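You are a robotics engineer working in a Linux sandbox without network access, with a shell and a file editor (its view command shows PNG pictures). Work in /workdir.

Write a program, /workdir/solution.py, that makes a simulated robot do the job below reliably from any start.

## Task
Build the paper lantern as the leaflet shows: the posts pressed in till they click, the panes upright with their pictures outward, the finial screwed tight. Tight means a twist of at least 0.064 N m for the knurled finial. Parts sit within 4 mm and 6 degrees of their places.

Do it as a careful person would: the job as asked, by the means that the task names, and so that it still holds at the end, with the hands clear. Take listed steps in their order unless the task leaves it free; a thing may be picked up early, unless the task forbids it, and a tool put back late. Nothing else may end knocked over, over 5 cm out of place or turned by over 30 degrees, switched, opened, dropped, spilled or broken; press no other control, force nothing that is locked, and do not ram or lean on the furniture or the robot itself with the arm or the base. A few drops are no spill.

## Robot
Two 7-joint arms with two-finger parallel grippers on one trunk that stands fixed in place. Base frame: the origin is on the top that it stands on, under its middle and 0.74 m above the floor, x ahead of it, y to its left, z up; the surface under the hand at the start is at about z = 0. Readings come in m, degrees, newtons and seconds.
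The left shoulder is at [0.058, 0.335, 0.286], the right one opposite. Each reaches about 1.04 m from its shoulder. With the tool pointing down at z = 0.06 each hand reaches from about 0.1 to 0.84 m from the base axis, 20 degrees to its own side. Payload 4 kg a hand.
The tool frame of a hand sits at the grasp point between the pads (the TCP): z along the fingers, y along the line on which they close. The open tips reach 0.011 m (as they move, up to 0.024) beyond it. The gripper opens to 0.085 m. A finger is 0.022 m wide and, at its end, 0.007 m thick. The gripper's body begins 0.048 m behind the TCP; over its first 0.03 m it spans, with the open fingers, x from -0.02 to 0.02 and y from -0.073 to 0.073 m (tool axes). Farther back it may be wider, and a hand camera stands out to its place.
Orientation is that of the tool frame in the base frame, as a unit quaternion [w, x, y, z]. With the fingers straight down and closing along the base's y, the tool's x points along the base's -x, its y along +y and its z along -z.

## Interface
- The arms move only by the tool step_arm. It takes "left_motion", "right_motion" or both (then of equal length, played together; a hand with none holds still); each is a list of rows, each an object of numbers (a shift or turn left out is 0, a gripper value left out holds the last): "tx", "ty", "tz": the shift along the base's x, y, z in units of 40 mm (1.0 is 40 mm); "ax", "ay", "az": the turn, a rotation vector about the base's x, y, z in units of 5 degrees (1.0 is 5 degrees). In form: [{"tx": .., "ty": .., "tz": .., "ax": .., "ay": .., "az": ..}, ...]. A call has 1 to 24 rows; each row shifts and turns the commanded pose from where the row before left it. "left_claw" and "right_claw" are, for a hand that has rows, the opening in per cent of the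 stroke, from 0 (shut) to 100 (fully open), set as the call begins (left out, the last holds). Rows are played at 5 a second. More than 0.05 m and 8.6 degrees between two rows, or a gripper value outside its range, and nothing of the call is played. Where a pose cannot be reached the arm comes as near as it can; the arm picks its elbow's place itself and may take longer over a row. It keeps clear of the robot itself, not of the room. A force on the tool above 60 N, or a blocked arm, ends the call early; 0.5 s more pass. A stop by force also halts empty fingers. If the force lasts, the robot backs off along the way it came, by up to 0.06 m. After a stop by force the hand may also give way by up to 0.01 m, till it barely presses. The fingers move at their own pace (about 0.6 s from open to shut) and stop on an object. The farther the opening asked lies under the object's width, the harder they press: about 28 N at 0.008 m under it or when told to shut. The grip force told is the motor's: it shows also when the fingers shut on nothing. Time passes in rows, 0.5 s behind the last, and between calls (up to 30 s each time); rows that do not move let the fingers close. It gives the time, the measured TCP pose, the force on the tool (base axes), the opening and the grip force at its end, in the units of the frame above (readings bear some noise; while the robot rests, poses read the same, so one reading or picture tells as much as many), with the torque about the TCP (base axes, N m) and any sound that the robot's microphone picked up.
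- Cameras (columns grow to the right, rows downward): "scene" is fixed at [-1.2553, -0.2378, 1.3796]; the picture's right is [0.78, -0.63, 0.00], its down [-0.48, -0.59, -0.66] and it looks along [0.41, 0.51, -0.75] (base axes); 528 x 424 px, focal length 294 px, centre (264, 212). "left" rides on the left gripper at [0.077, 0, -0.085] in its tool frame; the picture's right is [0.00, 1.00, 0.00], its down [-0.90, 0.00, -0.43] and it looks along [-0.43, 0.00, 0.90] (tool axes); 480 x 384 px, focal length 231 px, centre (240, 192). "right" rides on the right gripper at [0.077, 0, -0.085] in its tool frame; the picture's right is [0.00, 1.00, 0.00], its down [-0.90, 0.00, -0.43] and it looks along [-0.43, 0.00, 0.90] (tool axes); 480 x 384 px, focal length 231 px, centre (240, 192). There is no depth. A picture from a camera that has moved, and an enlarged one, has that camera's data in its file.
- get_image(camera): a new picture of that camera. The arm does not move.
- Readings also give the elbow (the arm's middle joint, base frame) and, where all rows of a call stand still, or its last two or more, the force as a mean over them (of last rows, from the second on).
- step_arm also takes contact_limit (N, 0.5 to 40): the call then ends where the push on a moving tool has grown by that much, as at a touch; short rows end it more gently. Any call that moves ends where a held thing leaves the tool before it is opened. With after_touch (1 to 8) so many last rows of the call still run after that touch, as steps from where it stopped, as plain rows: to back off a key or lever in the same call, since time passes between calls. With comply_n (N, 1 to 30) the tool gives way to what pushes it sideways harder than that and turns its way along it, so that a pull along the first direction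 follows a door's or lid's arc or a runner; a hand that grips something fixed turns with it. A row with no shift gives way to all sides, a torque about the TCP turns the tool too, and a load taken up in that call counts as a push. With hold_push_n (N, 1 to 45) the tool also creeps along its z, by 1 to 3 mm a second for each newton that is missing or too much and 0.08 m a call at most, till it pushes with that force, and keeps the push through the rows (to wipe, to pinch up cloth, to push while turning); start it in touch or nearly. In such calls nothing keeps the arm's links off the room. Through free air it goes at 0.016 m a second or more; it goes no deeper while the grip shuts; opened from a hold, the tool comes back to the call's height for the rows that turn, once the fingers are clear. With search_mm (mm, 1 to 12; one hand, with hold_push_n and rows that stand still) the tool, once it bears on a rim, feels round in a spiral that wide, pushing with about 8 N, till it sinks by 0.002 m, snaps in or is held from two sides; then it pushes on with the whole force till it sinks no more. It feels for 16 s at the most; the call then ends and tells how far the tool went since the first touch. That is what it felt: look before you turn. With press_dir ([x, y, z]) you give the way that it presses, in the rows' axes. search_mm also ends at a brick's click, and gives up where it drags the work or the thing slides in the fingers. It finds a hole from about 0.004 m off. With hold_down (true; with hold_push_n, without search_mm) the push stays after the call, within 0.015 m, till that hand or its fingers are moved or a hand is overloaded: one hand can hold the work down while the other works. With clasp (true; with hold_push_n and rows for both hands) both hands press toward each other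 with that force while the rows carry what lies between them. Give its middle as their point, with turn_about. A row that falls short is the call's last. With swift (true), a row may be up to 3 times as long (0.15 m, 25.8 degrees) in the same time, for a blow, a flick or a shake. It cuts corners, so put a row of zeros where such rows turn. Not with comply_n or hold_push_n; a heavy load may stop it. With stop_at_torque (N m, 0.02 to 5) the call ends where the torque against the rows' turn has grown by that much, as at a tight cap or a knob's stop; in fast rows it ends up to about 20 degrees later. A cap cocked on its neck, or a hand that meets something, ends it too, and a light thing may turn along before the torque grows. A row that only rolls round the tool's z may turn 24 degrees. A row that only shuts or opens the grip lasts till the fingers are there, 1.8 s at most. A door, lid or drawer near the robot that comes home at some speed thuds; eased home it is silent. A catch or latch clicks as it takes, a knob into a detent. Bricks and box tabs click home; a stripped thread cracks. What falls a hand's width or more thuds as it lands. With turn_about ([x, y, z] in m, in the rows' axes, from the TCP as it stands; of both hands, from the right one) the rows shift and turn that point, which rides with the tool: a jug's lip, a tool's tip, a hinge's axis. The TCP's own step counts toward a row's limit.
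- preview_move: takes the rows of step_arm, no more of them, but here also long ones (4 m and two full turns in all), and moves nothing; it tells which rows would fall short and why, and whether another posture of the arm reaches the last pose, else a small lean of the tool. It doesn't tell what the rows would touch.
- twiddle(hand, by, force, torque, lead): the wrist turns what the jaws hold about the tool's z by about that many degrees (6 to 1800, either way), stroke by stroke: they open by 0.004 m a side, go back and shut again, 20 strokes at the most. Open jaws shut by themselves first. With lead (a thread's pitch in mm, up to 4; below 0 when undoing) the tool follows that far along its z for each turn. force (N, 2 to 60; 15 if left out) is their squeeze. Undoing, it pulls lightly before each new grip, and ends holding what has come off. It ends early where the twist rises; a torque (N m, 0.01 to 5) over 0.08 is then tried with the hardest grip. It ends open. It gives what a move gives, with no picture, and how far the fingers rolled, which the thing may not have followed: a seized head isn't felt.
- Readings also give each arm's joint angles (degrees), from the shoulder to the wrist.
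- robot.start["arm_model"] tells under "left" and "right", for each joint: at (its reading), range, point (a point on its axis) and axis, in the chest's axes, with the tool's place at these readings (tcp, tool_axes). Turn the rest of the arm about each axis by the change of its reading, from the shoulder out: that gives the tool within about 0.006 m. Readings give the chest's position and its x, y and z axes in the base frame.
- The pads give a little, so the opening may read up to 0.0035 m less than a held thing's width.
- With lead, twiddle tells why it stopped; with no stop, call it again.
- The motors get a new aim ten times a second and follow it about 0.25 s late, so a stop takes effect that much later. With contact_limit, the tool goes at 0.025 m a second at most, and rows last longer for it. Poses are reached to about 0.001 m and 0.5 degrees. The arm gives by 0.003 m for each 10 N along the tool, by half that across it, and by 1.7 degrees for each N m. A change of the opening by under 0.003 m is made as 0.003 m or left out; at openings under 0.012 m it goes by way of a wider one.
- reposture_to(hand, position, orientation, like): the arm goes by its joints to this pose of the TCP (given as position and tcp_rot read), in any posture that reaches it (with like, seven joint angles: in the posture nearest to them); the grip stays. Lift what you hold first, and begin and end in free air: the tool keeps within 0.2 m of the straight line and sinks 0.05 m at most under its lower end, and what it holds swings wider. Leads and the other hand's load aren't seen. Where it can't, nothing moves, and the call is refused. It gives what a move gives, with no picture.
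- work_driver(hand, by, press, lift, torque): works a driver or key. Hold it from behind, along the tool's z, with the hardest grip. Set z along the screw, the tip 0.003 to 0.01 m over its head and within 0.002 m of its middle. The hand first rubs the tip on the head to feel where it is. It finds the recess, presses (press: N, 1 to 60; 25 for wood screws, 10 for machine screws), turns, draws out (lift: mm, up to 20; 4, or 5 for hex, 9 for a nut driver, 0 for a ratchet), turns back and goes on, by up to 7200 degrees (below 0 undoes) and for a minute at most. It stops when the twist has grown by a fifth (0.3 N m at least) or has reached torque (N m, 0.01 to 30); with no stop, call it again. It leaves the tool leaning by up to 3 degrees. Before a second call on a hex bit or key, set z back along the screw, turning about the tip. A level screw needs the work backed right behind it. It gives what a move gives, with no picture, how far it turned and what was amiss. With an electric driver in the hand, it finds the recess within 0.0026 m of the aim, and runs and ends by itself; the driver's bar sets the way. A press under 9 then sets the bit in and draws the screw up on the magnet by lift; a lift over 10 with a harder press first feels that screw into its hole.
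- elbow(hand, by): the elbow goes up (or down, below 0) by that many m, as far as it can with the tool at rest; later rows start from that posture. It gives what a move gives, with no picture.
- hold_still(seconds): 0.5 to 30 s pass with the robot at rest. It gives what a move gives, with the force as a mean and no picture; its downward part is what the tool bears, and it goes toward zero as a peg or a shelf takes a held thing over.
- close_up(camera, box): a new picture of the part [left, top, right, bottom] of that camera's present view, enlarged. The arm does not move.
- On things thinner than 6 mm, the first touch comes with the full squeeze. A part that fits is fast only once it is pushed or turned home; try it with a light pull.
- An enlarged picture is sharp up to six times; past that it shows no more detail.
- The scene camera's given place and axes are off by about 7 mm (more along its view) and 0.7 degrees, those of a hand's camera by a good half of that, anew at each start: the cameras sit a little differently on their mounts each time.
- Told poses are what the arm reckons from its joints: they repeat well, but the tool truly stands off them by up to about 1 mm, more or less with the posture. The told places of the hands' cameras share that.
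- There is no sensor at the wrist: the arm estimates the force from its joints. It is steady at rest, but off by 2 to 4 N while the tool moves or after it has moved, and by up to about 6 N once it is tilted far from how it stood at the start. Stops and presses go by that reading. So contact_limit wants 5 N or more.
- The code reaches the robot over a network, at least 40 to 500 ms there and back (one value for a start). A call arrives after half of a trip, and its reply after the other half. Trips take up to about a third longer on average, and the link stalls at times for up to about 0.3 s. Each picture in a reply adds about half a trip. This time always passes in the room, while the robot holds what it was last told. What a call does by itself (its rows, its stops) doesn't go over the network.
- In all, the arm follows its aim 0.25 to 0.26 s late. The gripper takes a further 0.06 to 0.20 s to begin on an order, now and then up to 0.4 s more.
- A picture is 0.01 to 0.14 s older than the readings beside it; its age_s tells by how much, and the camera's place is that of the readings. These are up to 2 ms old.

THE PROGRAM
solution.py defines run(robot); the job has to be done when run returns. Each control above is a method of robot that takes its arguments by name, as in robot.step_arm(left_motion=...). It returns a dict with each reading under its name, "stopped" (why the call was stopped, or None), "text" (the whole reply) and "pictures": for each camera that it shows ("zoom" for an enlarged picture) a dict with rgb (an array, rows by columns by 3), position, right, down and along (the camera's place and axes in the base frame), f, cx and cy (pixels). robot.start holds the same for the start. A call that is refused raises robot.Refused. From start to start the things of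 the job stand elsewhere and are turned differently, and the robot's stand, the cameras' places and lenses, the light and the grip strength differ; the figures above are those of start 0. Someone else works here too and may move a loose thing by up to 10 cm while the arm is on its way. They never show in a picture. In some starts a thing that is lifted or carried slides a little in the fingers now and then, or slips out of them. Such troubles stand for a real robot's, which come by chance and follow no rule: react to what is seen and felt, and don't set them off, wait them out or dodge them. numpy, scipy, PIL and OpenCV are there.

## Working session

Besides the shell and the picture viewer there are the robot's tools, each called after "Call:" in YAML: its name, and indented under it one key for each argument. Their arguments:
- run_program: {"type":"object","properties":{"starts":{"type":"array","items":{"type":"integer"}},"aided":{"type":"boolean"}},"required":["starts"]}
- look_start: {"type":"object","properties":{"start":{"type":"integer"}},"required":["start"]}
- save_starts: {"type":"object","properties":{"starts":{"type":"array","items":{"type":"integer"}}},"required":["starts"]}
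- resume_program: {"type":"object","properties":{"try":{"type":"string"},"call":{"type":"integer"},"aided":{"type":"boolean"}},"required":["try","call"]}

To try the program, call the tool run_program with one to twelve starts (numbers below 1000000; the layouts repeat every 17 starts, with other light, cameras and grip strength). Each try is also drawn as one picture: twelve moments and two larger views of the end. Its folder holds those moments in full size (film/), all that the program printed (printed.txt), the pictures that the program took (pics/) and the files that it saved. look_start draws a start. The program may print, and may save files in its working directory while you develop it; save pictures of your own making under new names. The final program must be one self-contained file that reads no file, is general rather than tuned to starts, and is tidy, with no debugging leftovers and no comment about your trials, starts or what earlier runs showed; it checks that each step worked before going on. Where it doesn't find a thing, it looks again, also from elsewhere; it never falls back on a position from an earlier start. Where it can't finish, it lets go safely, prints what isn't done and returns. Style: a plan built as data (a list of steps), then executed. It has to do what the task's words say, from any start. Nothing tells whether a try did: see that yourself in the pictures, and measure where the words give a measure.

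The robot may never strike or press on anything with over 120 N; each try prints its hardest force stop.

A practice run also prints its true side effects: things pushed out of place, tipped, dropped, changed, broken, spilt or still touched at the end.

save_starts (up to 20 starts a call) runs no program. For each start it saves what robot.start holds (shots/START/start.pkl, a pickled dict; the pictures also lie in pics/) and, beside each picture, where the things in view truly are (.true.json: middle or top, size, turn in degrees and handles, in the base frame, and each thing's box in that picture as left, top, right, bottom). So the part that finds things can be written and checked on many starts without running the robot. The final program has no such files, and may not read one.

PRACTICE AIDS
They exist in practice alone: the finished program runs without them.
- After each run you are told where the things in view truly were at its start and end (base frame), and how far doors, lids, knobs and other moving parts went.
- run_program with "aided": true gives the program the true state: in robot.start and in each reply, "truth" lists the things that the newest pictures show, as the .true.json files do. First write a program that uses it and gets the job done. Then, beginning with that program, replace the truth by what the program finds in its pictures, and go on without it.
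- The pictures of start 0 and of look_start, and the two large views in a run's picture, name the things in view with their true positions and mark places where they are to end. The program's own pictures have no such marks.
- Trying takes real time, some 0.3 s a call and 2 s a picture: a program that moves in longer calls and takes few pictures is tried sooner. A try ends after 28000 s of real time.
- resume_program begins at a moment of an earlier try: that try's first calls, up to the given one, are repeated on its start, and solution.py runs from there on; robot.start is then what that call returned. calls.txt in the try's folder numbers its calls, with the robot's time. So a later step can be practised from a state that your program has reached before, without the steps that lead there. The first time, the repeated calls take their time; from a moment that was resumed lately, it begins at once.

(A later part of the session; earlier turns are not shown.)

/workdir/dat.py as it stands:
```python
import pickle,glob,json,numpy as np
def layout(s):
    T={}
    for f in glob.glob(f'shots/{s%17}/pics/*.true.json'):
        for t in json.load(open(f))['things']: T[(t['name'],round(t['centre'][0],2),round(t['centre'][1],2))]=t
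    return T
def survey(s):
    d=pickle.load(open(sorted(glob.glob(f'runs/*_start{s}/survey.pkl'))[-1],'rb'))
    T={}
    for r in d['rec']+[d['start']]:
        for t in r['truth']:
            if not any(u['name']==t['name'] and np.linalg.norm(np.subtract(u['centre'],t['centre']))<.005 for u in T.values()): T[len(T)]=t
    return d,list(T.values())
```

```bash
cd /workdir; cat devtail.py build.sh dv.py mm.py; ls runs/014_start2 runs/014_start2/fits | head -150; cut -c1-200 runs/014_start2/log.txt | grep -v '^      #' | head -120
```

```text
# ================= development logging (not part of the final program)
import pickle as _pk, os as _os, time as _time, traceback as _tb
_LOG=open('log.txt','w'); _J=[None]; _N=[0]; _TR={}
def _p(*a): print(*a,file=_LOG,flush=True)
def _ps(T): return '(%.1f %.1f %.1f|y%.1f t%.1f)'%(*(T[:3,3]*1000),azimuth(T[:3,0]),angle_between(T[:3,2],UP))
def _t(): return 't%.0f'%_J[0].rig.reply['time'] if _J[0] else ''
class _Proxy:
    def __init__(s,r): s._r=r; s.start=r.start; s.Refused=r.Refused; s.n=0
    def __getattr__(s,k):
        f=getattr(s._r,k)
        def g(**a):
            s.n+=1
            r=f(**a)
            for t in r.get('truth') or []: _TR.setdefault(t['name'],{})[s.n]=_TR.get(t['name'],{}).get(s.n,[])+[t]
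            if k=='preview_move':
                if 'fall short' in r['text']: _p('      #%d preview:'%s.n,r['text'].replace('\n',' ').replace(' (1 is at the shoulder)','').replace('hand would fall short','')[:110])
            elif k not in('get_image','close_up'):
                h='left' if 'left_motion' in a or a.get('hand')=='left' else 'right'
                extra=' | '.join(l for l in r['text'].split('\n') if not l.startswith(('left','right','chest','truth','time')))
                opt={k_:(round(v,1) if isinstance(v,float) else v) for k_,v in a.items() if 'motion' not in k_ and k_!='press_dir'}
                _p('      #%d t%.1f %s %s n%d %s P%s F%s w%.1f J7 %.0f %s'%(s.n,r['time'],k[:4],h[0],len(a.get(h+'_motion',[])),opt or '',np.round(np.array(r[h+'_position'])*1000,1).tolist(),r[h+'_wrist_force'],r[h+'_grip_width']*1000,r[h+'_joint angles'][6],extra[:260]))
            return r
        return g
def _draw(view,things,others):
    im=view.rgb[...,::-1].astype(np.uint8).copy()
    for t in things:
        o=Outline(view,t,[u for u in dict.fromkeys([*things,*others]) if u is not t],3*MM)
        if o.count:
            for p,w in zip(o.pixels,o.match(.4*MM)[1]):
                x,y=np.rint(p).astype(int); im[y:y+2,x:x+2]=(0,255,0) if w>.2 else (255,0,255)
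    return cv2.rotate(im,cv2.ROTATE_180)
def _plain(f): return None if f is None else f.world
_fit=fit
def fit(views,things,unknowns,others=(),reach=6*MM,slack=.8*MM):
    _N[0]+=1; t0=_time.process_time()
    _os.makedirs('fits',exist_ok=True)
    sup=_fit(views,things,unknowns,others,reach,slack)
    _p('   fit%03d %s'%(_N[0],_t()),' '.join('%s %.2f %s'%(t.name,sup[t],_ps(t.world) if i==0 else '') for i,t in enumerate(things)),'|',' '.join('%s%s'%(getattr(u.frame,'name',type(u.frame).__name__)[:5],(u.value*u.spread).round(1).tolist()) for u in unknowns if u.spread.max()>.45).replace(', ',',').replace('-0.0','0').replace('0.0','0'),'cpu%.1f'%(_time.process_time()-t0))
    try: cv2.imwrite('fits/%03d.jpg'%_N[0],np.hstack([_draw(v,things,others) for v in views[:4]]),[1,92])
    except Exception as e: _p('draw failed',e)
    return sup
_search=search
def search(views,thing,rest,centre,radius,others):
    r=_search(views,thing,rest,centre,radius,others); _p('   search',thing.name,_ps(r[0]),'%.2f'%r[1]); return r
_carry=carry_out
def carry_out(job,name,action,*a):
    _J[0]=job; _p('STEP',name,_t(),'call',job.rig.robot.n)
    st={}
    for i,t in enumerate([job.base,job.leaflet,job.post_rack,job.pane_rack,*job.parts]):
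        st[i]=(t.pose,None if t.carrier is None else t.carrier.name)
    _pk.dump(dict(things=st,hands=[(h.lens.pose,h.table_tint,h.mount) for h in job.rig.hands],start={k:v for k,v in job.rig.robot.start.items() if k=='arm_model'},call=job.rig.robot.n),open('state_%02d.pkl'%[s[0] for s in _PLAN].index(name),'wb'))
    return _carry(job,name,action,*a)
_PLAN=list(PLAN)
_cg=Job.grasp_plans
def _choose(self,part,places):
    for r in _cg(self,part,places):
        _p('   grasp',part.name,r[0].name,'pick',_ps(part.world@r[1]),'strain %.2f'%r[0].strain(part.world@r[1]),'place',_ps(r[2]@r[1]),'strain %.2f'%r[0].strain(r[2]@r[1])); yield r
Job.grasp_plans=_choose
_hi=Hand.home_in
def _home(self,goal,point,tol):
    m0=apply(goal,point)-apply(self.pose,point); _hi(self,goal,point,tol)
    _p('   home_in',(m0*1000).round(1),'->',((apply(goal,point)-apply(self.pose,point))*1000).round(1),'ang %.2f'%gap(goal,self.pose)[1])
Hand.home_in=_home
_ti=Trouble.__init__
def _tinit(self,*a): Exception.__init__(self,*a); _p('   TROUBLE',_t(),*a)
Trouble.__init__=_tinit
_run=run
def run(robot):
    try: _run(_Proxy(robot))
    finally:
        _p('END',_t()); _pk.dump(_TR,open('truth.pkl','wb'))
#!/bin/bash
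# build.sh [final]
cd /workdir
if [ "$1" = final ]; then cat src/*.py > solution.py; else cat src/*.py devtail.py $@ > solution.py; fi
python3 -c "import ast;ast.parse(open('solution.py').read())" && (python3 -m pyflakes solution.py 2>/dev/null | head); wc -l solution.py
# offline helpers
import glob,pickle,numpy as np,cv2,time
exec(''.join(open(f).read() for f in sorted(glob.glob('src/[0-2]*.py'))))
import dat
def tool(reply,h):
    w,x,y,z=reply[h+'_tcp_rot']; T=shift(*reply[h+'_position']); T[:3,:3]=Rotation.from_quat([x,y,z,w]).as_matrix(); return T
def parts(reply):
    out=[make_mast()]
    for h,s in(('left',1),('right',-1)):
        T=tool(reply,h); out.append(fixed('g',gripper(reply[h+'_grip_width']),T))
        e=np.array(reply[h+'_elbow']); w=apply(T,[0,0,-.3095]); sh=np.array([.06,s*.335,.286])
        out.append(fixed('a',[limb(np.array([.06,s*.33,0]),sh,.05),limb(sh,e,.05),limb(e,w,.048),limb(w,apply(T,[0,0,-.17]),.046)]))
    return out
def draw(view,things,others=(),k=1,rot=False):
    im=cv2.resize(view.rgb[...,::-1].astype(np.uint8),None,fx=k,fy=k,interpolation=cv2.INTER_CUBIC)
    for t in things:
        if t.pose is None: continue
        o=Outline(view,t,[u for u in list(things)+list(others) if u is not t and u.pose is not None],3*MM)
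        if not o.count: continue
        m,tr=o.match(.4*MM)
        for p,w in zip(o.pixels,tr):
            q=np.rint((p+.5)*k-.5).astype(int); cv2.circle(im,(int(q[0]),int(q[1])),0 if k==1 else 1,(0,255,0) if w>.2 else (255,0,255),-1)
    return cv2.rotate(im,cv2.ROTATE_180) if rot else im
def sheet(ims,cols,name='my/a.png'):
    ims=list(ims)
    while len(ims)%cols: ims.append(np.zeros_like(ims[0]))
    cv2.imwrite(name,np.vstack([np.hstack(ims[i:i+cols]) for i in range(0,len(ims),cols)]))
def ps(T):
    return '(%.1f %.1f %.1f | yaw %.1f tilt %.1f)'%(*(T[:3,3]*1000),azimuth(T[:3,0]),angle_between(T[:3,2],UP))
import sys,cv2,numpy as np
# mm.py out cols [r] files...
out=sys.argv[1]; cols=int(sys.argv[2]); fs=sys.argv[3:]
rot=False; sc=1
if fs[0]=='r': rot=True; fs=fs[1:]
if fs[0].startswith('s='): sc=float(fs[0][2:]); fs=fs[1:]
ims=[]
for f in fs:
    i=cv2.imread(f)
    if rot: i=cv2.rotate(i,cv2.ROTATE_180)
    i=cv2.resize(i,(int(480*sc),int(384*sc)),interpolation=cv2.INTER_AREA if sc<1 else cv2.INTER_CUBIC)
    cv2.putText(i,f.split('/')[-1][:-4],(4,14),0,.5,(0,255,255),1)
    ims.append(i)
while len(ims)%cols: ims.append(np.zeros_like(ims[0]))
cv2.imwrite(out,np.vstack([np.hstack(ims[i:i+cols]) for i in range(0,len(ims),cols)]))
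runs/014_start2:
calls.txt
film
film.png
fits
log.txt
pics
printed.txt
solution.py
state_00.pkl
state_01.pkl
state_02.pkl
state_03.pkl
state_04.pkl
state_05.pkl
state_06.pkl
state_07.pkl
state_08.pkl
state_09.pkl
state_10.pkl
state_11.pkl
state_12.pkl
state_13.pkl
state_14.pkl
state_15.pkl
truth.pkl

runs/014_start2/fits:
001.jpg
002.jpg
003.jpg
004.jpg
005.jpg
006.jpg
007.jpg
008.jpg
009.jpg
010.jpg
011.jpg
012.jpg
013.jpg
014.jpg
015.jpg
016.jpg
017.jpg
018.jpg
019.jpg
020.jpg
021.jpg
022.jpg
023.jpg
024.jpg
025.jpg
026.jpg
027.jpg
028.jpg
029.jpg
030.jpg
031.jpg
032.jpg
033.jpg
034.jpg
035.jpg
036.jpg
037.jpg
038.jpg
039.jpg
040.jpg
041.jpg
042.jpg
043.jpg
044.jpg
045.jpg
046.jpg
047.jpg
048.jpg
049.jpg
050.jpg
051.jpg
052.jpg
053.jpg
STEP finding the parts t0 call 0
   search base (300.0 0.0 0.0|y0.0 t0.0) 0.70
   search leaflet (588.0 -24.0 0.0|y3.0 t0.0) 0.33
   fit001 t32 leaflet 0.71 (601.7 -18.0 0.0|y2.1 t0.0) | leafl[13.7,6.0,0,0,0,-0.9] cpu0.1
   search roof (404.4 -201.3 0.0|y0.0 t0.0) 0.42
   search pane rack (272.1 273.0 0.0|y15.6 t0.0) 0.61
   search post rack (236.5 -280.8 0.0|y23.4 t0.0) 0.30
   search tea light (424.0 -318.0 0.0|y0.0 t0.0) 0.45
   search finial (428.0 14.0 0.0|y0.0 t0.0) 0.36
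   search finial (416.1 4.1 11.8|y60.6 t90.0) 0.31
STEP calibrating the left camera t32 call 18
   fit002 t55 base 0.95 (293.9 3.2 -0.9|y0.4 t0.0) | base[-6.1,3.2,-0.9,0,0,0.4] cpu0.1
   fit003 t55 base 0.94 (299.8 1.2 0.0|y0.3 t0.0) | base[5.8,-2.0,0,0,0,-0.1] Frame[4.1,1.2,-2.1,0.4,0.4,0.1] cpu0.2
STEP calibrating the right camera t55 call 30
   fit004 t79 base 0.95 (303.3 -1.4 0.9|y0.1 t0.0) | base[3.5,-2.6,0.9,0,0,-0.1] cpu0.0
   fit005 t79 base 0.92 (300.3 1.4 0.0|y0.2 t0.0) | base[-3.0,2.8,0,0,0,0] Frame[0.4,3.0,2.3,-0.1,0.2,0.1] cpu0.2
STEP finding the posts t79 call 45
   fit006 t94 post rack 0.96 (235.7 -274.2 0.3|y23.5 t0.0) | post [-0.8,6.6,0.3,0,0,0.1] cpu0.0
   fit007 t94 post 0.90 (196.1 -258.7 11.0|y22.7 t0.1) post 0.86  post 0.85  post 0.81  | post[-0.1,0,0.7,0,0.1,-0.8] post[0.1,0,0.4,0,0,-0.8] post[0.1,-0.1,0.8,0,-0.1,0.2] post[0.2,0,0.4,0,-0.1,-0.7]
STEP pressing in post 1 t94 call 52
   grasp post left pick (196.2 -258.7 135.0|y-67.3 t179.9) strain 0.00 place (345.1 46.5 138.0|y-89.8 t180.0) strain 0.00
   fit008 t104 post 0.90 (196.8 -258.9 11.1|y22.8 t0.4) | post[0.4,0,0.1,-0.5,-0.1,0.1] cpu0.0
   home_in [-0.4 -1.2  0.1] -> [ 0.6  0.  -0.1] ang 0.21
   fit009 t117 base 0.94 (299.7 0.5 0.0|y0.2 t0.0) | base[-0.6,-0.9,0,0,0,0.1] cpu0.0
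   fit010 t128 post 0.89 (344.9 46.0 40.7|y0.6 t0.2) base 0.98  | base[0.3,0.1,0.6,0,0,0] View[0.5,0.1,-0.2,0,0,0] post[0.7,-0.1,0.6,-0.1,-0.1,-0.3] cpu0.1
   home_in [-0.3  1.1  0.2] -> [-0.3  0.   0.3] ang 0.45
   fit011 t140 post 0.93 (344.5 45.7 15.9|y0.4 t0.3) base 0.97  | base[-0.2,0,0,0,0,0.2] View[0.4,0,-0.3,-0.1,0,0] post[0.1,-0.2,1.4,-0.2,0.2,0] cpu0.2
STEP pressing in post 2 t140 call 80
   grasp post left pick (217.6 -307.4 133.8|y-67.3 t165.0) strain 0.00 place (345.0 -37.3 137.6|y-89.6 t165.0) strain 0.02
   fit012 t152 post 0.90 (220.1 -313.7 10.9|y23.5 t0.4) | post[0,0.4,0.2,-0.4,0,0.8] cpu0.0
   home_in [ 0.2 -0.2  0.5] -> [ 0.2 -0.2  0.5] ang 0.17
   fit013 t164 base 0.94 (299.4 0.8 0.5|y0.1 t0.0) post 0.78  | base[-0.3,0.1,0,0,0,-0.3] cpu0.1
   fit014 t180 post 0.92 (344.9 -45.3 42.2|y0.4 t0.4) base 0.87  post 0.92  | base[0,0.4,0.5,0.1,0,0.1] View[0.7,0,0.2,-0.1,-0.1,0] post[1.2,0.1,-1.3,-0.3,-0.1,0] cpu0.2
   home_in [0.7 0.1 0.1] -> [0.5 0.  0.3] ang 0.40
   fit015 t194 post 0.92 (344.5 -43.8 15.1|y0.5 t0.1) base 0.86  post 0.86  | base[-0.3,0,-0.5,0,0,0] View[0.6,0.1,-0.2,-0.1,0,0] post[0.2,0,0.7,-0.2,0.1,0.3] cpu0.2
STEP pressing in post 3 t194 call 110
   grasp post left pick (251.1 -234.8 135.1|y-66.3 t179.9) strain 0.00 place (254.0 45.8 138.5|y-89.8 t179.9) strain 0.00
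   fit016 t207 post 0.90 (251.7 -235.0 11.2|y23.0 t0.4) | post[0.3,0.1,0.1,-0.4,0,-0.6] cpu0.0
   home_in [-0.2  0.4  0.2] -> [-0.2  0.4  0.2] ang 0.31
   fit017 t217 base 0.95 (300.4 0.9 0.5|y0.3 t0.1) post 0.88  post 0.81  | base[1.2,-0.3,0,0,0,0.1] cpu0.1
   fit018 t236 post 0.91 (255.6 45.3 41.4|y0.5 t0.5) base 0.93  post 0.93  post 0.75  | base[-0.1,0.2,0.3,0,0,0.1] View[0.3,0.2,0.2,0.1,-0.1,0] post[-0.1,0,-0.8,-0.4,0.1,0] cpu0.2
   home_in [ 0.1 -0.   0.5] -> [ 0.1 -0.   0.5] ang 0.21
   fit019 t246 post 0.93 (254.7 45.8 15.6|y0.6 t0.4) base 0.89  post 0.92  post 0.77  | base[-0.4,-0.3,0.3,-0.1,0,0.1] View[-0.2,-0.2,0.7,0.1,-0.1,0] post[0.1,0.4,0.5,-0.3,0.1,0.1] cpu0.2
STEP pressing in post 4 t246 call 139
   grasp post right pick (281.3 -287.3 133.8|y22.8 t165.1) strain 0.00 place (262.2 -44.5 138.2|y0.5 t165.0) strain 0.00
   fit020 t261 post 0.90 (275.9 -289.7 10.8|y23.2 t0.6) | post[0.1,-0.3,0.1,0.1,-0.4,0.4] cpu0.0
   home_in [-0.6 -0.5  0.6] -> [ 0.1  0.2 -0.2] ang 0.36
   fit021 t274 base 0.92 (300.9 1.8 1.1|y0.2 t0.0) post 0.80  post 0.47  post 0.85  | base[0.9,1.1,0,0,0,-0.3] cpu0.1
   fit022 t284 post 0.82 (255.6 -43.4 42.7|y0.9 t0.7) base 0.93  post 0.84  post 0.81  post 0.79  | base[-0.1,-0.5,-0.2,0.2,0,0] View[0.6,-0.8,0.4,-0.2,-0.1,0] post[0.3,-0.7,-1.1,-0.7,-0.1,-0.2] cpu0.
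   home_in [-0.3  0.2  0. ] -> [-0.3  0.2  0. ] ang 0.19
   fit023 t294 post 0.83 (257.8 -44.2 16.1|y2.6 t0.8) base 0.91  post 0.57  post 0.81  post 0.79  | base[0.1,0.3,0,0.1,0,0] View[0.9,0.4,1.0,-0.2,-0.1,-0.1] post[1.6,-0.6,1.4,-0.3,-0.8,2.4] cpu0.3
STEP setting in the tea light t294 call 168
   grasp tea light right pick (424.0 -318.0 31.0|y-0.0 t180.0) strain 0.51 place (301.0 1.4 51.9|y0.2 t179.7) strain 0.13
   fit024 t302 tea light 0.66 (421.5 -313.0 -0.0|y0.0 t0.0) | tea l[-2.5,5.0,0,0,0,0] cpu0.0
   home_in [-0.2  0.1  0.4] -> [-0.2  0.1  0.4] ang 0.38
   fit025 t313 base 0.95 (300.6 1.3 0.9|y0.1 t0.3) post 0.68  post 0.69  post 0.90  post 0.91  | base[-0.4,-0.4,0,0,0,-0.1] cpu0.1
   fit026 t324 tea light 0.60 (298.9 1.9 40.8|y0.0 t2.0) base 0.88  post 0.72  post 0.82  post 0.73  post 0.33  | base[-0.1,-0.3,1.0,0,0,0] View[0.2,-0.5,0.8,-0.1,0.1,0] tea l[-3.0,-0.3,1.2,0.3,1.9,0]
   home_in [-0.3 -0.3 -0.1] -> [-0.3 -0.3 -0.1] ang 0.21
   fit027 t332 tea light 0.75 (300.8 1.9 20.2|y0.2 t2.5) base 0.82  post 0.76  post 0.82  post 0.79  post 0.76  | base[0.3,0,-0.5,0,-0.2,0.1] View[0,-0.8,0.1,-0.1,0.1,0] tea l[0.1,1.0,-1.3,0.5,-2.2,0]
STEP finding the panes t332 call 192
   fit028 t345 pane rack 0.94 (281.0 275.4 0.1|y15.3 t0.0) | pane [8.8,2.3,0.1,0,0,-0.3] cpu0.0
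   fit029 t345 house pane 0.97 (334.3 229.3 6.1|y15.0 t3.6) moon pane 0.88  tree pane 0.86  star pane 0.95  | house[1.3,-0.5,0.1,-0.1,3.6,-0.3] moon [-1.8,-0.1,-0.3,0.1,2.7,-0.6] tree [-3.0,-0.6,-1.4,
STEP sliding in the house pane t345 call 200
   grasp house pane left pick (340.2 231.1 105.9|y105.0 t176.4) strain 0.10 place (345.4 0.5 127.6|y-89.8 t179.7) strain 0.00
   fit030 t352 house pane 0.94 (333.3 229.2 6.1|y15.2 t3.4) | house[-1.1,0.1,0,0,-0.2,0.2] cpu0.0
   home_in [-1.  -1.   0.6] -> [-0.1  0.4 -0.9] ang 0.15
   fit031 t370 base 0.89 (300.1 0.9 1.5|y0.2 t0.3) post 0.81  post 0.64  post 0.88  post 0.67  | base[-0.7,0,0,0,0,0] cpu0.1
   fit032 t382 house pane 0.62 (344.3 2.2 149.4|y-179.7 t0.1) base 0.90  post 0.83  post 0.79  post 0.88  post 0.75  | base[0,-0.6,0.1,-0.2,0.1,0] View[0.2,-0.8,-0.3,0,-0.1,0] house[-0.9,0.1,0.2,0,0.4
   home_in [0.4 0.9 0.4] -> [-0.3  0.4  0.1] ang 0.56
   TROUBLE t397 the house pane sticks in the grooves
   fit033 t401 base 0.87 (300.6 0.9 1.5|y0.7 t0.1) post 0.81  post 0.69  post 0.89  post 0.77  | base[0.5,0.6,0,0,0,0.5] cpu0.1
   fit034 t404 house pane 0.89 (344.9 1.7 137.9|y-179.5 t0.2) base 0.82  post 0.78  post 0.86  post 0.89  post 0.82  | base[-0.4,-0.1,0.1,-0.1,0,0] View[0.3,-0.4,0.2,0,0,0] house[0.6,0.7,12.6,0,0,-0.2
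   fit035 t407 house pane 0.89 (345.9 2.7 149.7|y-179.6 t0.2) base 0.82  post 0.79  post 0.84  post 0.88  post 0.86  | base[0.2,-0.1,0,-0.1,0,-0.1] View[0.4,-0.5,0.3,-0.1,0,0] house[0.1,0,0,0,0,0.1] c
   home_in [1.4 1.8 0.5] -> [-0.2  0.2 -0.2] ang 0.47
   fit036 t424 house pane 0.95 (345.5 1.4 26.4|y-179.4 t0.3) base 0.88  post 0.87  post 0.81  post 0.78  post 0.79  | base[0,0.1,0.3,0,0.1,0.1] View[-0.2,-0.5,-0.8,-0.1,-0.2,0.1] house[0.1,0,-1.5,-0.1
STEP sliding in the moon pane t424 call 247
   grasp moon pane right pick (232.6 319.3 105.3|y104.0 t164.7) strain 0.00 place (297.3 46.0 127.5|y0.7 t165.0) strain 0.00
   fit037 t436 moon pane 0.96 (227.7 320.6 5.8|y15.3 t3.0) | moon [0.6,-0.2,0,0,0.3,0.6] cpu0.0
   home_in [ 0.7 -0.5 -1.2] -> [ 0.1 -0.3  0.4] ang 0.32
   fit038 t450 base 0.88 (301.3 1.8 1.9|y0.6 t0.1) post 0.63  post 0.74  post 0.58  post 0.78  | base[1.0,1.0,0,0,0,-0.1] cpu0.1
   fit039 t455 moon pane 0.81 (301.0 46.6 150.1|y-88.9 t0.9) base 0.90  post 0.85  post 0.79  post 0.83  post 0.88  | base[-0.2,0,-0.8,0.2,-0.1,0] View[0.5,-0.1,-0.3,-0.3,-0.1,0.1] moon [-0.2,-0.7,-0.
   home_in [-0.5 -0.1 -0. ] -> [-0.7 -0.2 -0.2] ang 0.13
   fit040 t474 moon pane 0.96 (300.6 46.2 26.0|y-89.4 t0.4) base 0.82  post 0.83  post 0.89  post 0.93  post 0.92  | base[0,-0.4,0.1,0,0,0] View[0.5,-1.3,0.1,-0.2,-0.1,0] moon [0,-0.2,-1.3,0.3,0,-0.1]
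STEP sliding in the tree pane t474 call 278
   grasp tree pane right pick (262.6 209.7 104.5|y103.9 t176.6) strain 0.00 place (301.6 -43.8 127.1|y-179.3 t179.9) strain 0.29
   fit041 t481 tree pane 0.92 (257.9 207.7 4.7|y14.8 t3.8) | tree [1.3,-0.5,0,0,0.4,1.0] cpu0.0
   home_in [-0.2  0.   0.7] -> [-0.2  0.   0.7] ang 0.20
   fit042 t492 base 0.83 (300.3 1.9 1.2|y0.6 t0.1) post 0.70  post 0.83  post 0.82  post 0.84  | base[-0.8,0.5,0,0,0,-0.1] cpu0.1
   fit043 t498 tree pane 0.93 (300.1 -42.9 149.4|y90.7 t0.4) base 0.85  post 0.72  post 0.86  post 0.84  post 0.88  | base[-0.2,-0.2,0.4,0,0.2,0] View[0.6,-0.6,1.2,-0.1,0,0] tree [0,0.5,0.1,0.2,0.4,-0
   home_in [ 0.6 -0.3  0. ] -> [ 0.3 -0.2  0.4] ang 0.28
   fit044 t515 tree pane 0.96 (300.8 -43.3 26.3|y90.6 t0.5) base 0.87  post 0.69  post 0.86  post 0.86  post 0.78  | base[0.2,0.1,0.1,0.1,0,0.1] View[0.7,-0.7,-0.6,-0.3,0,0.1] tree [0,-0.1,-1.2,0.2,0.
STEP sliding in the star pane t515 call 305
   grasp star pane left pick (299.6 337.6 105.8|y-73.9 t164.5) strain 0.60 place (255.6 -1.7 127.5|y-89.3 t164.8) strain 0.00
   fit045 t532 star pane 0.94 (306.0 341.9 6.3|y15.1 t4.1) | star [0.9,-0.4,0,0,-0.9,-0.1] cpu0.0
   home_in [ 0.2 -0.4 -0.5] -> [ 0.2 -0.4 -0.5] ang 0.18
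   fit046 t543 base 0.86 (300.2 0.9 1.7|y0.8 t0.3) post 0.69  post 0.80  post 0.54  post 0.73  | base[0,-0.9,0,0,0,0.1] cpu0.1
   fit047 t551 star pane 0.93 (255.5 0.3 145.2|y1.3 t1.0) base 0.84  post 0.75  post 0.83  post 0.86  post 0.82  | base[0.8,0,0.5,-0.2,-0.3,0] View[0.9,-0.5,1.4,-0.1,0.2,0.1] star [2.9,0.1,4.5,-0.2,-0
   fit048 t554 star pane 0.93 (255.8 0.6 149.6|y0.7 t0.0) base 0.83  post 0.71  post 0.78  post 0.81  post 0.84  | base[-0.1,-0.3,-0.1,-0.1,-0.1,0] View[0.6,-0.4,1.1,-0.1,0.2,0.1] star [0.8,0.5,0.3,-0
   home_in [ 0.1  1.  -0.2] -> [ 0.4 -0.3 -0.2] ang 0.19
   fit049 t571 star pane 0.95 (255.8 0.3 26.1|y0.6 t0.2) base 0.68  post 0.69  post 0.73  post 0.88  post 0.80  | base[-0.2,0.2,-0.1,0.1,-0.1,-0.1] View[-0.6,-0.1,0.4,-0.1,0.1,0] star [0.1,0,-1.6,0.2,
STEP putting on the roof t571 call 341
   grasp roof right pick (404.4 -201.3 56.5|y-0.0 t180.0) strain 0.29 place (300.0 0.7 182.4|y0.6 t179.7) strain 0.00
   fit050 t582 roof 0.97 (405.2 -199.3 0.6|y0.4 t0.0) | roof[0.8,2.0,0.6,0,0,0.4] cpu0.0
   home_in [ 0.3 -0.2 -0.9] -> [ 0.3 -0.2 -0.9] ang 0.12
   fit051 t592 base 0.81 (300.4 0.5 1.9|y1.9 t0.3) post 0.68  post 0.78  post 0.00  post 0.00  | base[-0.4,-0.3,0,0,0,1.2] cpu0.1
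   fit052 t605 roof 0.88 (300.9 0.8 149.4|y1.8 t0.3) base 0.72  post 0.76  post 0.00  post 0.88  post 0.88  | base[-0.3,1.1,0,0,0.2,-1.2] View[0.5,-0.8,0.7,-0.1,-0.1,0] roof[0.4,-0.6,-0.5,0,0.1,0] cpu
   home_in [ 0.7 -0.2  0.1] -> [-0.7  0.7  0.7] ang 0.22
   fit053 t617 roof 0.91 (300.1 1.9 125.9|y0.7 t0.1) base 0.67  post 0.82  post 0.00  post 0.87  post 0.88  | base[0.6,0.3,-0.4,0,0.1,0] View[0.8,-0.5,1.0,0,-0.1,0] roof[-0.4,0,0.4,0.1,0.1,0] cpu0.3
STEP finding the finial t617 call 371
   search finial (426.0 14.0 0.0|y0.0 t0.0) 0.66
   search finial (420.1 5.4 11.8|y51.9 t90.0) 0.79
   search finial (430.0 12.0 0.0|y0.0 t0.0) 0.18
   search finial (424.1 2.1 11.8|y60.6 t90.0) 0.22
   search finial (430.0 16.0 0.0|y0.0 t0.0) 0.48
   search finial (422.1 6.1 11.8|y60.6 t90.0) 0.57
   search finial (430.0 16.0 0.0|y0.0 t0.0) 0.33
   search finial (426.1 27.9 11.8|y-83.1 t90.0) 0.42
   search finial (430.0 16.0 0.0|y0.0 t0.0) 0.46
   search finial (422.1 6.1 11.8|y60.6 t90.0) 0.61
   search finial (430.0 16.0 0.0|y0.0 t0.0) 0.38
```

View /workdir/runs/014_start2/film.png

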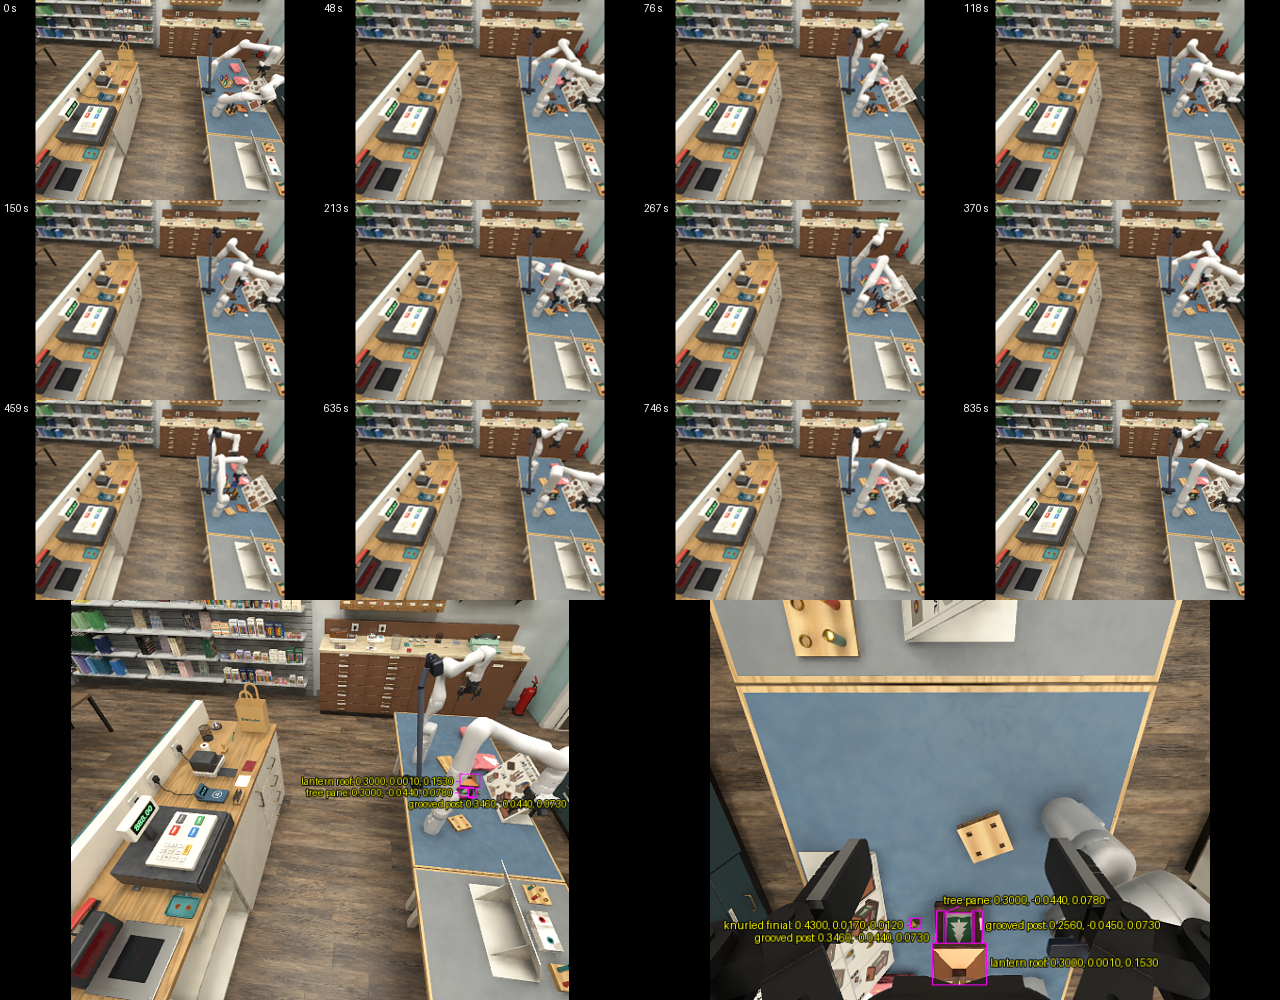

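```bash
cd /workdir; cat dat.py tab.py; python3 tab.py 2>&1 | cut -c1-260 | head -40; grep -n -A22 'fit032' runs/014_start2/log.txt | cut -c1-230
```

```text
import pickle,glob,json,numpy as np
def layout(s):
    T={}
    for f in glob.glob(f'shots/{s%17}/pics/*.true.json'):
        for t in json.load(open(f))['things']: T[(t['name'],round(t['centre'][0],2),round(t['centre'][1],2))]=t
    return T
def survey(s):
    d=pickle.load(open(sorted(glob.glob(f'runs/*_start{s}/survey.pkl'))[-1],'rb'))
    T={}
    for r in d['rec']+[d['start']]:
        for t in r['truth']:
            if not any(u['name']==t['name'] and np.linalg.norm(np.subtract(u['centre'],t['centre']))<.005 for u in T.values()): T[len(T)]=t
    return d,list(T.values())
import json,pickle,sys
for s in range(17):
    T={}
    th=json.load(open(f'shots/{s}/pics/000_scene.true.json'))['things']
    d=pickle.load(open(f'shots/{s}/start.pkl','rb'))
    print('START',s,'L',d['left_position'],'R',d['right_position'],'chest',d['chest position'], 'sh', d['arm_model']['left']['point'][0], 'f',d['pictures']['left']['f'],d['pictures']['right']['f'],d['pictures']['scene']['f'])
    for t in sorted(th,key=lambda t:t['name']):
        print('   %-22s'%t['name'],t['centre'],t['size'],t['yaw'],t['tilt'],t['foot_top_z'], {k:v for k,v in t.items() if k not in('name','centre','size','yaw','tilt','foot_top_z','box')} or '')
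START 0 L [0.4098, 0.598, 0.2881] R [0.3759, 0.0024, 0.2497] chest [-0.0001, -0.0, 0.2857] sh [0.06, 0.33, -0.1283] f 231.3 231.3 293.6
   battery tea light      [0.337, 0.007, 0.019] [0.038, 0.038, 0.038] 74.0 0 [0.0, 0.038] 
   folded pink t-shirt    [0.689, 0.209, 0.031] [0.189, 0.229, 0.021] 46.0 0 [0.021, 0.042] 
   grooved post           [0.075, 0.158, 0.069] [0.018, 0.018, 0.118] -120.0 0 [0.01, 0.128] 
   grooved post           [0.127, 0.128, 0.069] [0.018, 0.018, 0.118] -120.0 0 [0.01, 0.128] 
   grooved post           [0.045, 0.106, 0.069] [0.018, 0.018, 0.118] -120.0 0 [0.01, 0.128] 
   grooved post           [0.097, 0.076, 0.069] [0.018, 0.018, 0.118] -120.0 0 [0.01, 0.128] 
   house pane             [0.323, 0.294, 0.058] [0.079, 0.002, 0.104] -157.0 3 [0.006, 0.11] 
   knurled finial         [0.209, -0.229, 0.012] [0.024, 0.024, 0.032] 171.0 90 [0.0, 0.024] 
   lantern base           [0.283, 0.141, 0.013] [0.132, 0.132, 0.026] -135.0 0 [0.0, 0.026] 
   lantern roof           [0.211, -0.069, 0.029] [0.124, 0.124, 0.057] -117.0 0 [0.0, 0.057] 
   leaflet                [0.483, -0.087, 0.133] [0.42, 0.193, 0.265] -135.0 0 [0.0, 0.265] 
   moon pane              [0.398, 0.413, 0.058] [0.079, 0.002, 0.104] -157.0 3 [0.006, 0.11] 
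   pane rack              [0.359, 0.356, 0.011] [0.216, 0.116, 0.022] -157.0 0 [0.0, 0.022] 
   post rack              [0.086, 0.117, 0.011] [0.104, 0.104, 0.022] -120.0 0 [0.0, 0.022] 
   star pane              [0.427, 0.345, 0.058] [0.079, 0.002, 0.104] -157.0 3 [0.006, 0.11] 
   tree pane              [0.291, 0.368, 0.058] [0.079, 0.002, 0.104] -157.0 3 [0.006, 0.11] 
START 1 L [0.4562, 0.295, 0.3202] R [0.3721, -0.0573, 0.31] chest [0.0001, -0.0002, 0.2857] sh [0.06, 0.33, -0.1283] f 231.3 231.3 365.3
   battery tea light      [0.242, -0.277, 0.019] [0.038, 0.038, 0.038] 176.0 0 [0.0, 0.038] 
   folded pink t-shirt    [0.539, 0.435, 0.031] [0.189, 0.229, 0.021] 91.0 0 [0.021, 0.042] 
   folded pink t-shirt    [0.54, 0.444, 0.01] [0.189, 0.229, 0.021] 89.0 0 [-0.002, 0.022] 
   grooved post           [0.211, -0.047, 0.069] [0.018, 0.018, 0.118] -126.0 0 [0.01, 0.128] 
   grooved post           [0.26, -0.082, 0.069] [0.018, 0.018, 0.118] -126.0 0 [0.01, 0.128] 
   grooved post           [0.176, -0.096, 0.069] [0.018, 0.018, 0.118] -126.0 0 [0.01, 0.128] 
   grooved post           [0.225, -0.131, 0.069] [0.018, 0.018, 0.118] -126.0 0 [0.01, 0.128] 
   house pane             [0.274, 0.29, 0.058] [0.079, 0.002, 0.104] -90.0 3 [0.006, 0.11] 
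   knurled finial         [0.437, 0.182, 0.012] [0.024, 0.024, 0.032] 46.0 90 [0.0, 0.024] 
   lantern base           [0.3, 0.1, 0.013] [0.132, 0.132, 0.026] -90.0 0 [0.0, 0.026] 
   lantern roof           [0.378, -0.084, 0.029] [0.124, 0.124, 0.057] -174.0 0 [0.0, 0.057] 
   leaflet                [0.604, 0.08, 0.133] [0.42, 0.193, 0.265] -90.0 0 [0.0, 0.265] 
   moon pane              [0.194, 0.406, 0.058] [0.079, 0.002, 0.104] -90.0 3 [0.006, 0.11] 
   post rack              [0.218, -0.089, 0.011] [0.104, 0.104, 0.022] -126.0 0 [0.0, 0.022] 
   star pane              [0.268, 0.406, 0.058] [0.079, 0.002, 0.104] -90.0 3 [0.006, 0.11] 
   tree pane              [0.194, 0.29, 0.058] [0.079, 0.002, 0.104] -90.0 3 [0.006, 0.11] 
START 2 L [0.539, 0.0681, 0.3506] R [0.4572, -0.2943, 0.2597] chest [-0.0001, 0.0, 0.2859] sh [0.06, 0.33, -0.1283] f 231.3 231.3 284.3
   battery tea light      [0.421, -0.313, 0.019] [0.038, 0.038, 0.038] 31.0 0 [0.0, 0.038] 
   folded pink t-shirt    [0.539, 0.335, 0.031] [0.189, 0.229, 0.021] 91.0 0 [0.021, 0.042] 
   folded pink t-shirt    [0.54, 0.344, 0.01] [0.189, 0.229, 0.021] 89.0 0 [-0.002, 0.022] 
   grooved post           [0.196, -0.26, 0.069] [0.018, 0.018, 0.118] -67.0 0 [0.01, 0.128] 
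   grooved post           [0.251, -0.236, 0.069] [0.018, 0.018, 0.118] -67.0 0 [0.01, 0.128] 
195:   fit032 t382 house pane 0.62 (344.3 2.2 149.4|y-179.7 t0.1) base 0.90  post 0.83  post 0.79  post 0.88  post 0.75  | base[0,-0.6,0.1,-0.2,0.1,0] View[0.2,-0.8,-0.3,0,-0.1,0] house[-0.9,0.1,0.2,0,0.4,-0.2] cpu0.3
196-      #221 t383.7 step l n4  P[344.7, -7.1, 239.9] F[0.2, 1.0, 0.0] w2.4 J7 -4 
197-      #222 t384.8 step l n2  P[344.7, -6.5, 240.0] F[0.5, -1.3, 0.6] w2.4 J7 -4 
198-      #223 t385.9 step l n2  P[345.4, -6.0, 240.2] F[-0.4, -2.1, -1.3] w2.4 J7 -4 
199-   home_in [0.4 0.9 0.4] -> [-0.3  0.4  0.1] ang 0.56
200-      #224 t390.4 step l n19 {'contact_limit': 7.0} P[345.0, 0.7, 212.7] F[1.3, -1.2, 2.0] w2.4 J7 -6 
201-      #225 t394.6 step l n18 {'contact_limit': 8.0} P[345.7, 0.2, 139.3] F[0.6, -0.9, 2.4] w2.4 J7 -10 stopped in row 18 (left hand): the force on the tool changed by as much as was asked; the commanded pose now lies on the ro
202-      #226 t397.4 step l n10 {'hold_push_n': 6} P[345.6, 0.3, 139.3] F[0.6, -1.9, 5.9] w2.4 J7 -10 
203-   TROUBLE t397 the house pane sticks in the grooves
204-      #227 t400.0 step l n10  P[345.8, 0.7, 258.5] F[0.7, 0.8, 0.3] w2.4 J7 -2 
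205-      #229 t401.4 step l n2  P[344.5, -0.3, 260.6] F[0.4, 0.4, 0.5] w2.4 J7 -2 
206-   fit033 t401 base 0.87 (300.6 0.9 1.5|y0.7 t0.1) post 0.81  post 0.69  post 0.89  post 0.77  | base[0.5,0.6,0,0,0,0.5] cpu0.1
207-      #231 t403.2 step l n3 {'contact_limit': 8.0} P[345.2, 0.4, 250.2] F[1.1, 0.8, 1.6] w2.4 J7 -3 
208-      #232 t404.1 step l n1  P[345.1, 0.4, 250.4] F[1.2, 0.9, 1.6] w2.4 J7 -3 
209-   fit034 t404 house pane 0.89 (344.9 1.7 137.9|y-179.5 t0.2) base 0.82  post 0.78  post 0.86  post 0.89  post 0.82  | base[-0.4,-0.1,0.1,-0.1,0,0] View[0.3,-0.4,0.2,0,0,0] house[0.6,0.7,12.6,0,0,-0.2] cpu0.3
210-      #235 t406.4 step l n3 {'contact_limit': 8.0} P[346.0, 1.2, 262.5] F[0.0, -1.0, -1.3] w2.4 J7 -2 
211-      #236 t407.3 step l n1  P[345.9, 1.3, 262.1] F[0.1, -0.9, -1.2] w2.4 J7 -2 
212-   fit035 t407 house pane 0.89 (345.9 2.7 149.7|y-179.6 t0.2) base 0.82  post 0.79  post 0.84  post 0.88  post 0.86  | base[0.2,-0.1,0,-0.1,0,-0.1] View[0.4,-0.5,0.3,-0.1,0,0] house[0.1,0,0,0,0,0.1] cpu0.2
213-      #239 t409.8 step l n4  P[345.0, -6.7, 252.5] F[0.2, 0.3, 1.3] w2.4 J7 -2 
214-      #240 t410.9 step l n2  P[346.2, -5.4, 253.4] F[-0.1, -0.2, 1.2] w2.4 J7 -2 
215-      #241 t412.1 step l n2  P[346.4, -4.9, 253.2] F[-0.7, -0.7, 0.3] w2.4 J7 -2 
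216-   home_in [1.4 1.8 0.5] -> [-0.2  0.2 -0.2] ang 0.47
217-      #242 t416.6 step l n19 {'contact_limit': 7.0} P[346.4, 1.9, 225.0] F[0.2, -1.5, 0.5] w2.4 J7 -4 
```

```bash
cd /workdir; cat > o_lay.py <<'E'
import dat,numpy as np,cv2
ims=[]
for s in range(17):
    T=dat.layout(s)
    im=np.full((330,400,3),255,np.uint8)
    P=lambda x,y:(int(200-y*300),int(290-x*300))
    line=[]
    for k,t in sorted(T.items()):
        c=t['centre']; sz=t['size']; a=np.radians(t['yaw'])
        if abs(c[1])>.66 or c[0]>.9: continue
        R=np.array([[np.cos(a),-np.sin(a)],[np.sin(a),np.cos(a)]])
        hx,hy=sz[0]/2,sz[1]/2
        pts=np.array([P(*(np.array(c[:2])+R@[x*hx,y*hy])) for x,y in((1,1),(1,-1),(-1,-1),(-1,1))])
        col=(0,0,255) if 'finial' in t['name'] else (0,128,0) if 'base' in t['name'] else (0,140,255) if 'roof' in t['name'] else (255,0,0) if 'tea' in t['name'] else (90,90,90)
        cv2.polylines(im,[pts],True,col,2 if 'finial' in t['name'] else 1)
        if 'finial' in t['name'] or 'base' in t['name']: line.append('%s %s yaw %s tilt %s'%(t['name'].split()[-1],c,t['yaw'],t['tilt']))
    for y in(.335,-.335,0): cv2.circle(im,P(.058 if y else 0,y),16,(0,0,0),1)
    cv2.putText(im,str(s),(5,20),0,.7,(0,0,0),2)
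    ims.append(im); print(s,' | '.join(line))
ims.append(ims[0]*0)
cv2.imwrite('my/a.png',np.vstack([np.hstack(ims[i:i+6]) for i in range(0,18,6)]))
E
python3 o_lay.py
```

```text
0 finial [0.209, -0.229, 0.012] yaw 171.0 tilt 90 | base [0.283, 0.141, 0.013] yaw -135.0 tilt 0
1 finial [0.437, 0.182, 0.012] yaw 46.0 tilt 90 | base [0.3, 0.1, 0.013] yaw -90.0 tilt 0
2 finial [0.43, 0.017, 0.012] yaw 55.0 tilt 90 | base [0.3, 0.0, 0.013] yaw -90.0 tilt 0
3 finial [0.407, -0.074, 0.012] yaw -117.0 tilt 90 | base [0.3, 0.0, 0.013] yaw -90.0 tilt 0
4 base [0.3, 0.0, 0.013] yaw -90.0 tilt 0
5 base [0.3, 0.0, 0.013] yaw -90.0 tilt 0
6 finial [0.366, 0.077, 0.012] yaw -53.0 tilt 90 | base [0.25, 0.05, 0.013] yaw -90.0 tilt 0
7 base [0.3, 0.0, 0.013] yaw -90.0 tilt 0
8 finial [0.32, -0.016, 0.012] yaw 34.0 tilt 90 | base [0.3, 0.1, 0.013] yaw -90.0 tilt 0
9 base [0.3, -0.1, 0.013] yaw -90.0 tilt 0
10 base [0.3, 0.0, 0.013] yaw -90.0 tilt 0
11 finial [0.436, 0.02, 0.012] yaw -177.0 tilt 90 | base [0.3, 0.0, 0.013] yaw -90.0 tilt 0
12 finial [0.459, 0.114, 0.012] yaw -163.0 tilt 90 | base [0.3, 0.1, 0.013] yaw -90.0 tilt 0
13 finial [0.379, 0.119, 0.012] yaw -10.0 tilt 90 | base [0.25, 0.1, 0.013] yaw -90.0 tilt 0
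14 base [0.3, 0.0, 0.013] yaw -90.0 tilt 0
15 finial [0.284, -0.596, 0.012] yaw -95.0 tilt 90 | base [0.3, -0.2, 0.013] yaw -90.0 tilt 0
16 base [0.3, -0.05, 0.013] yaw -90.0 tilt 0
```

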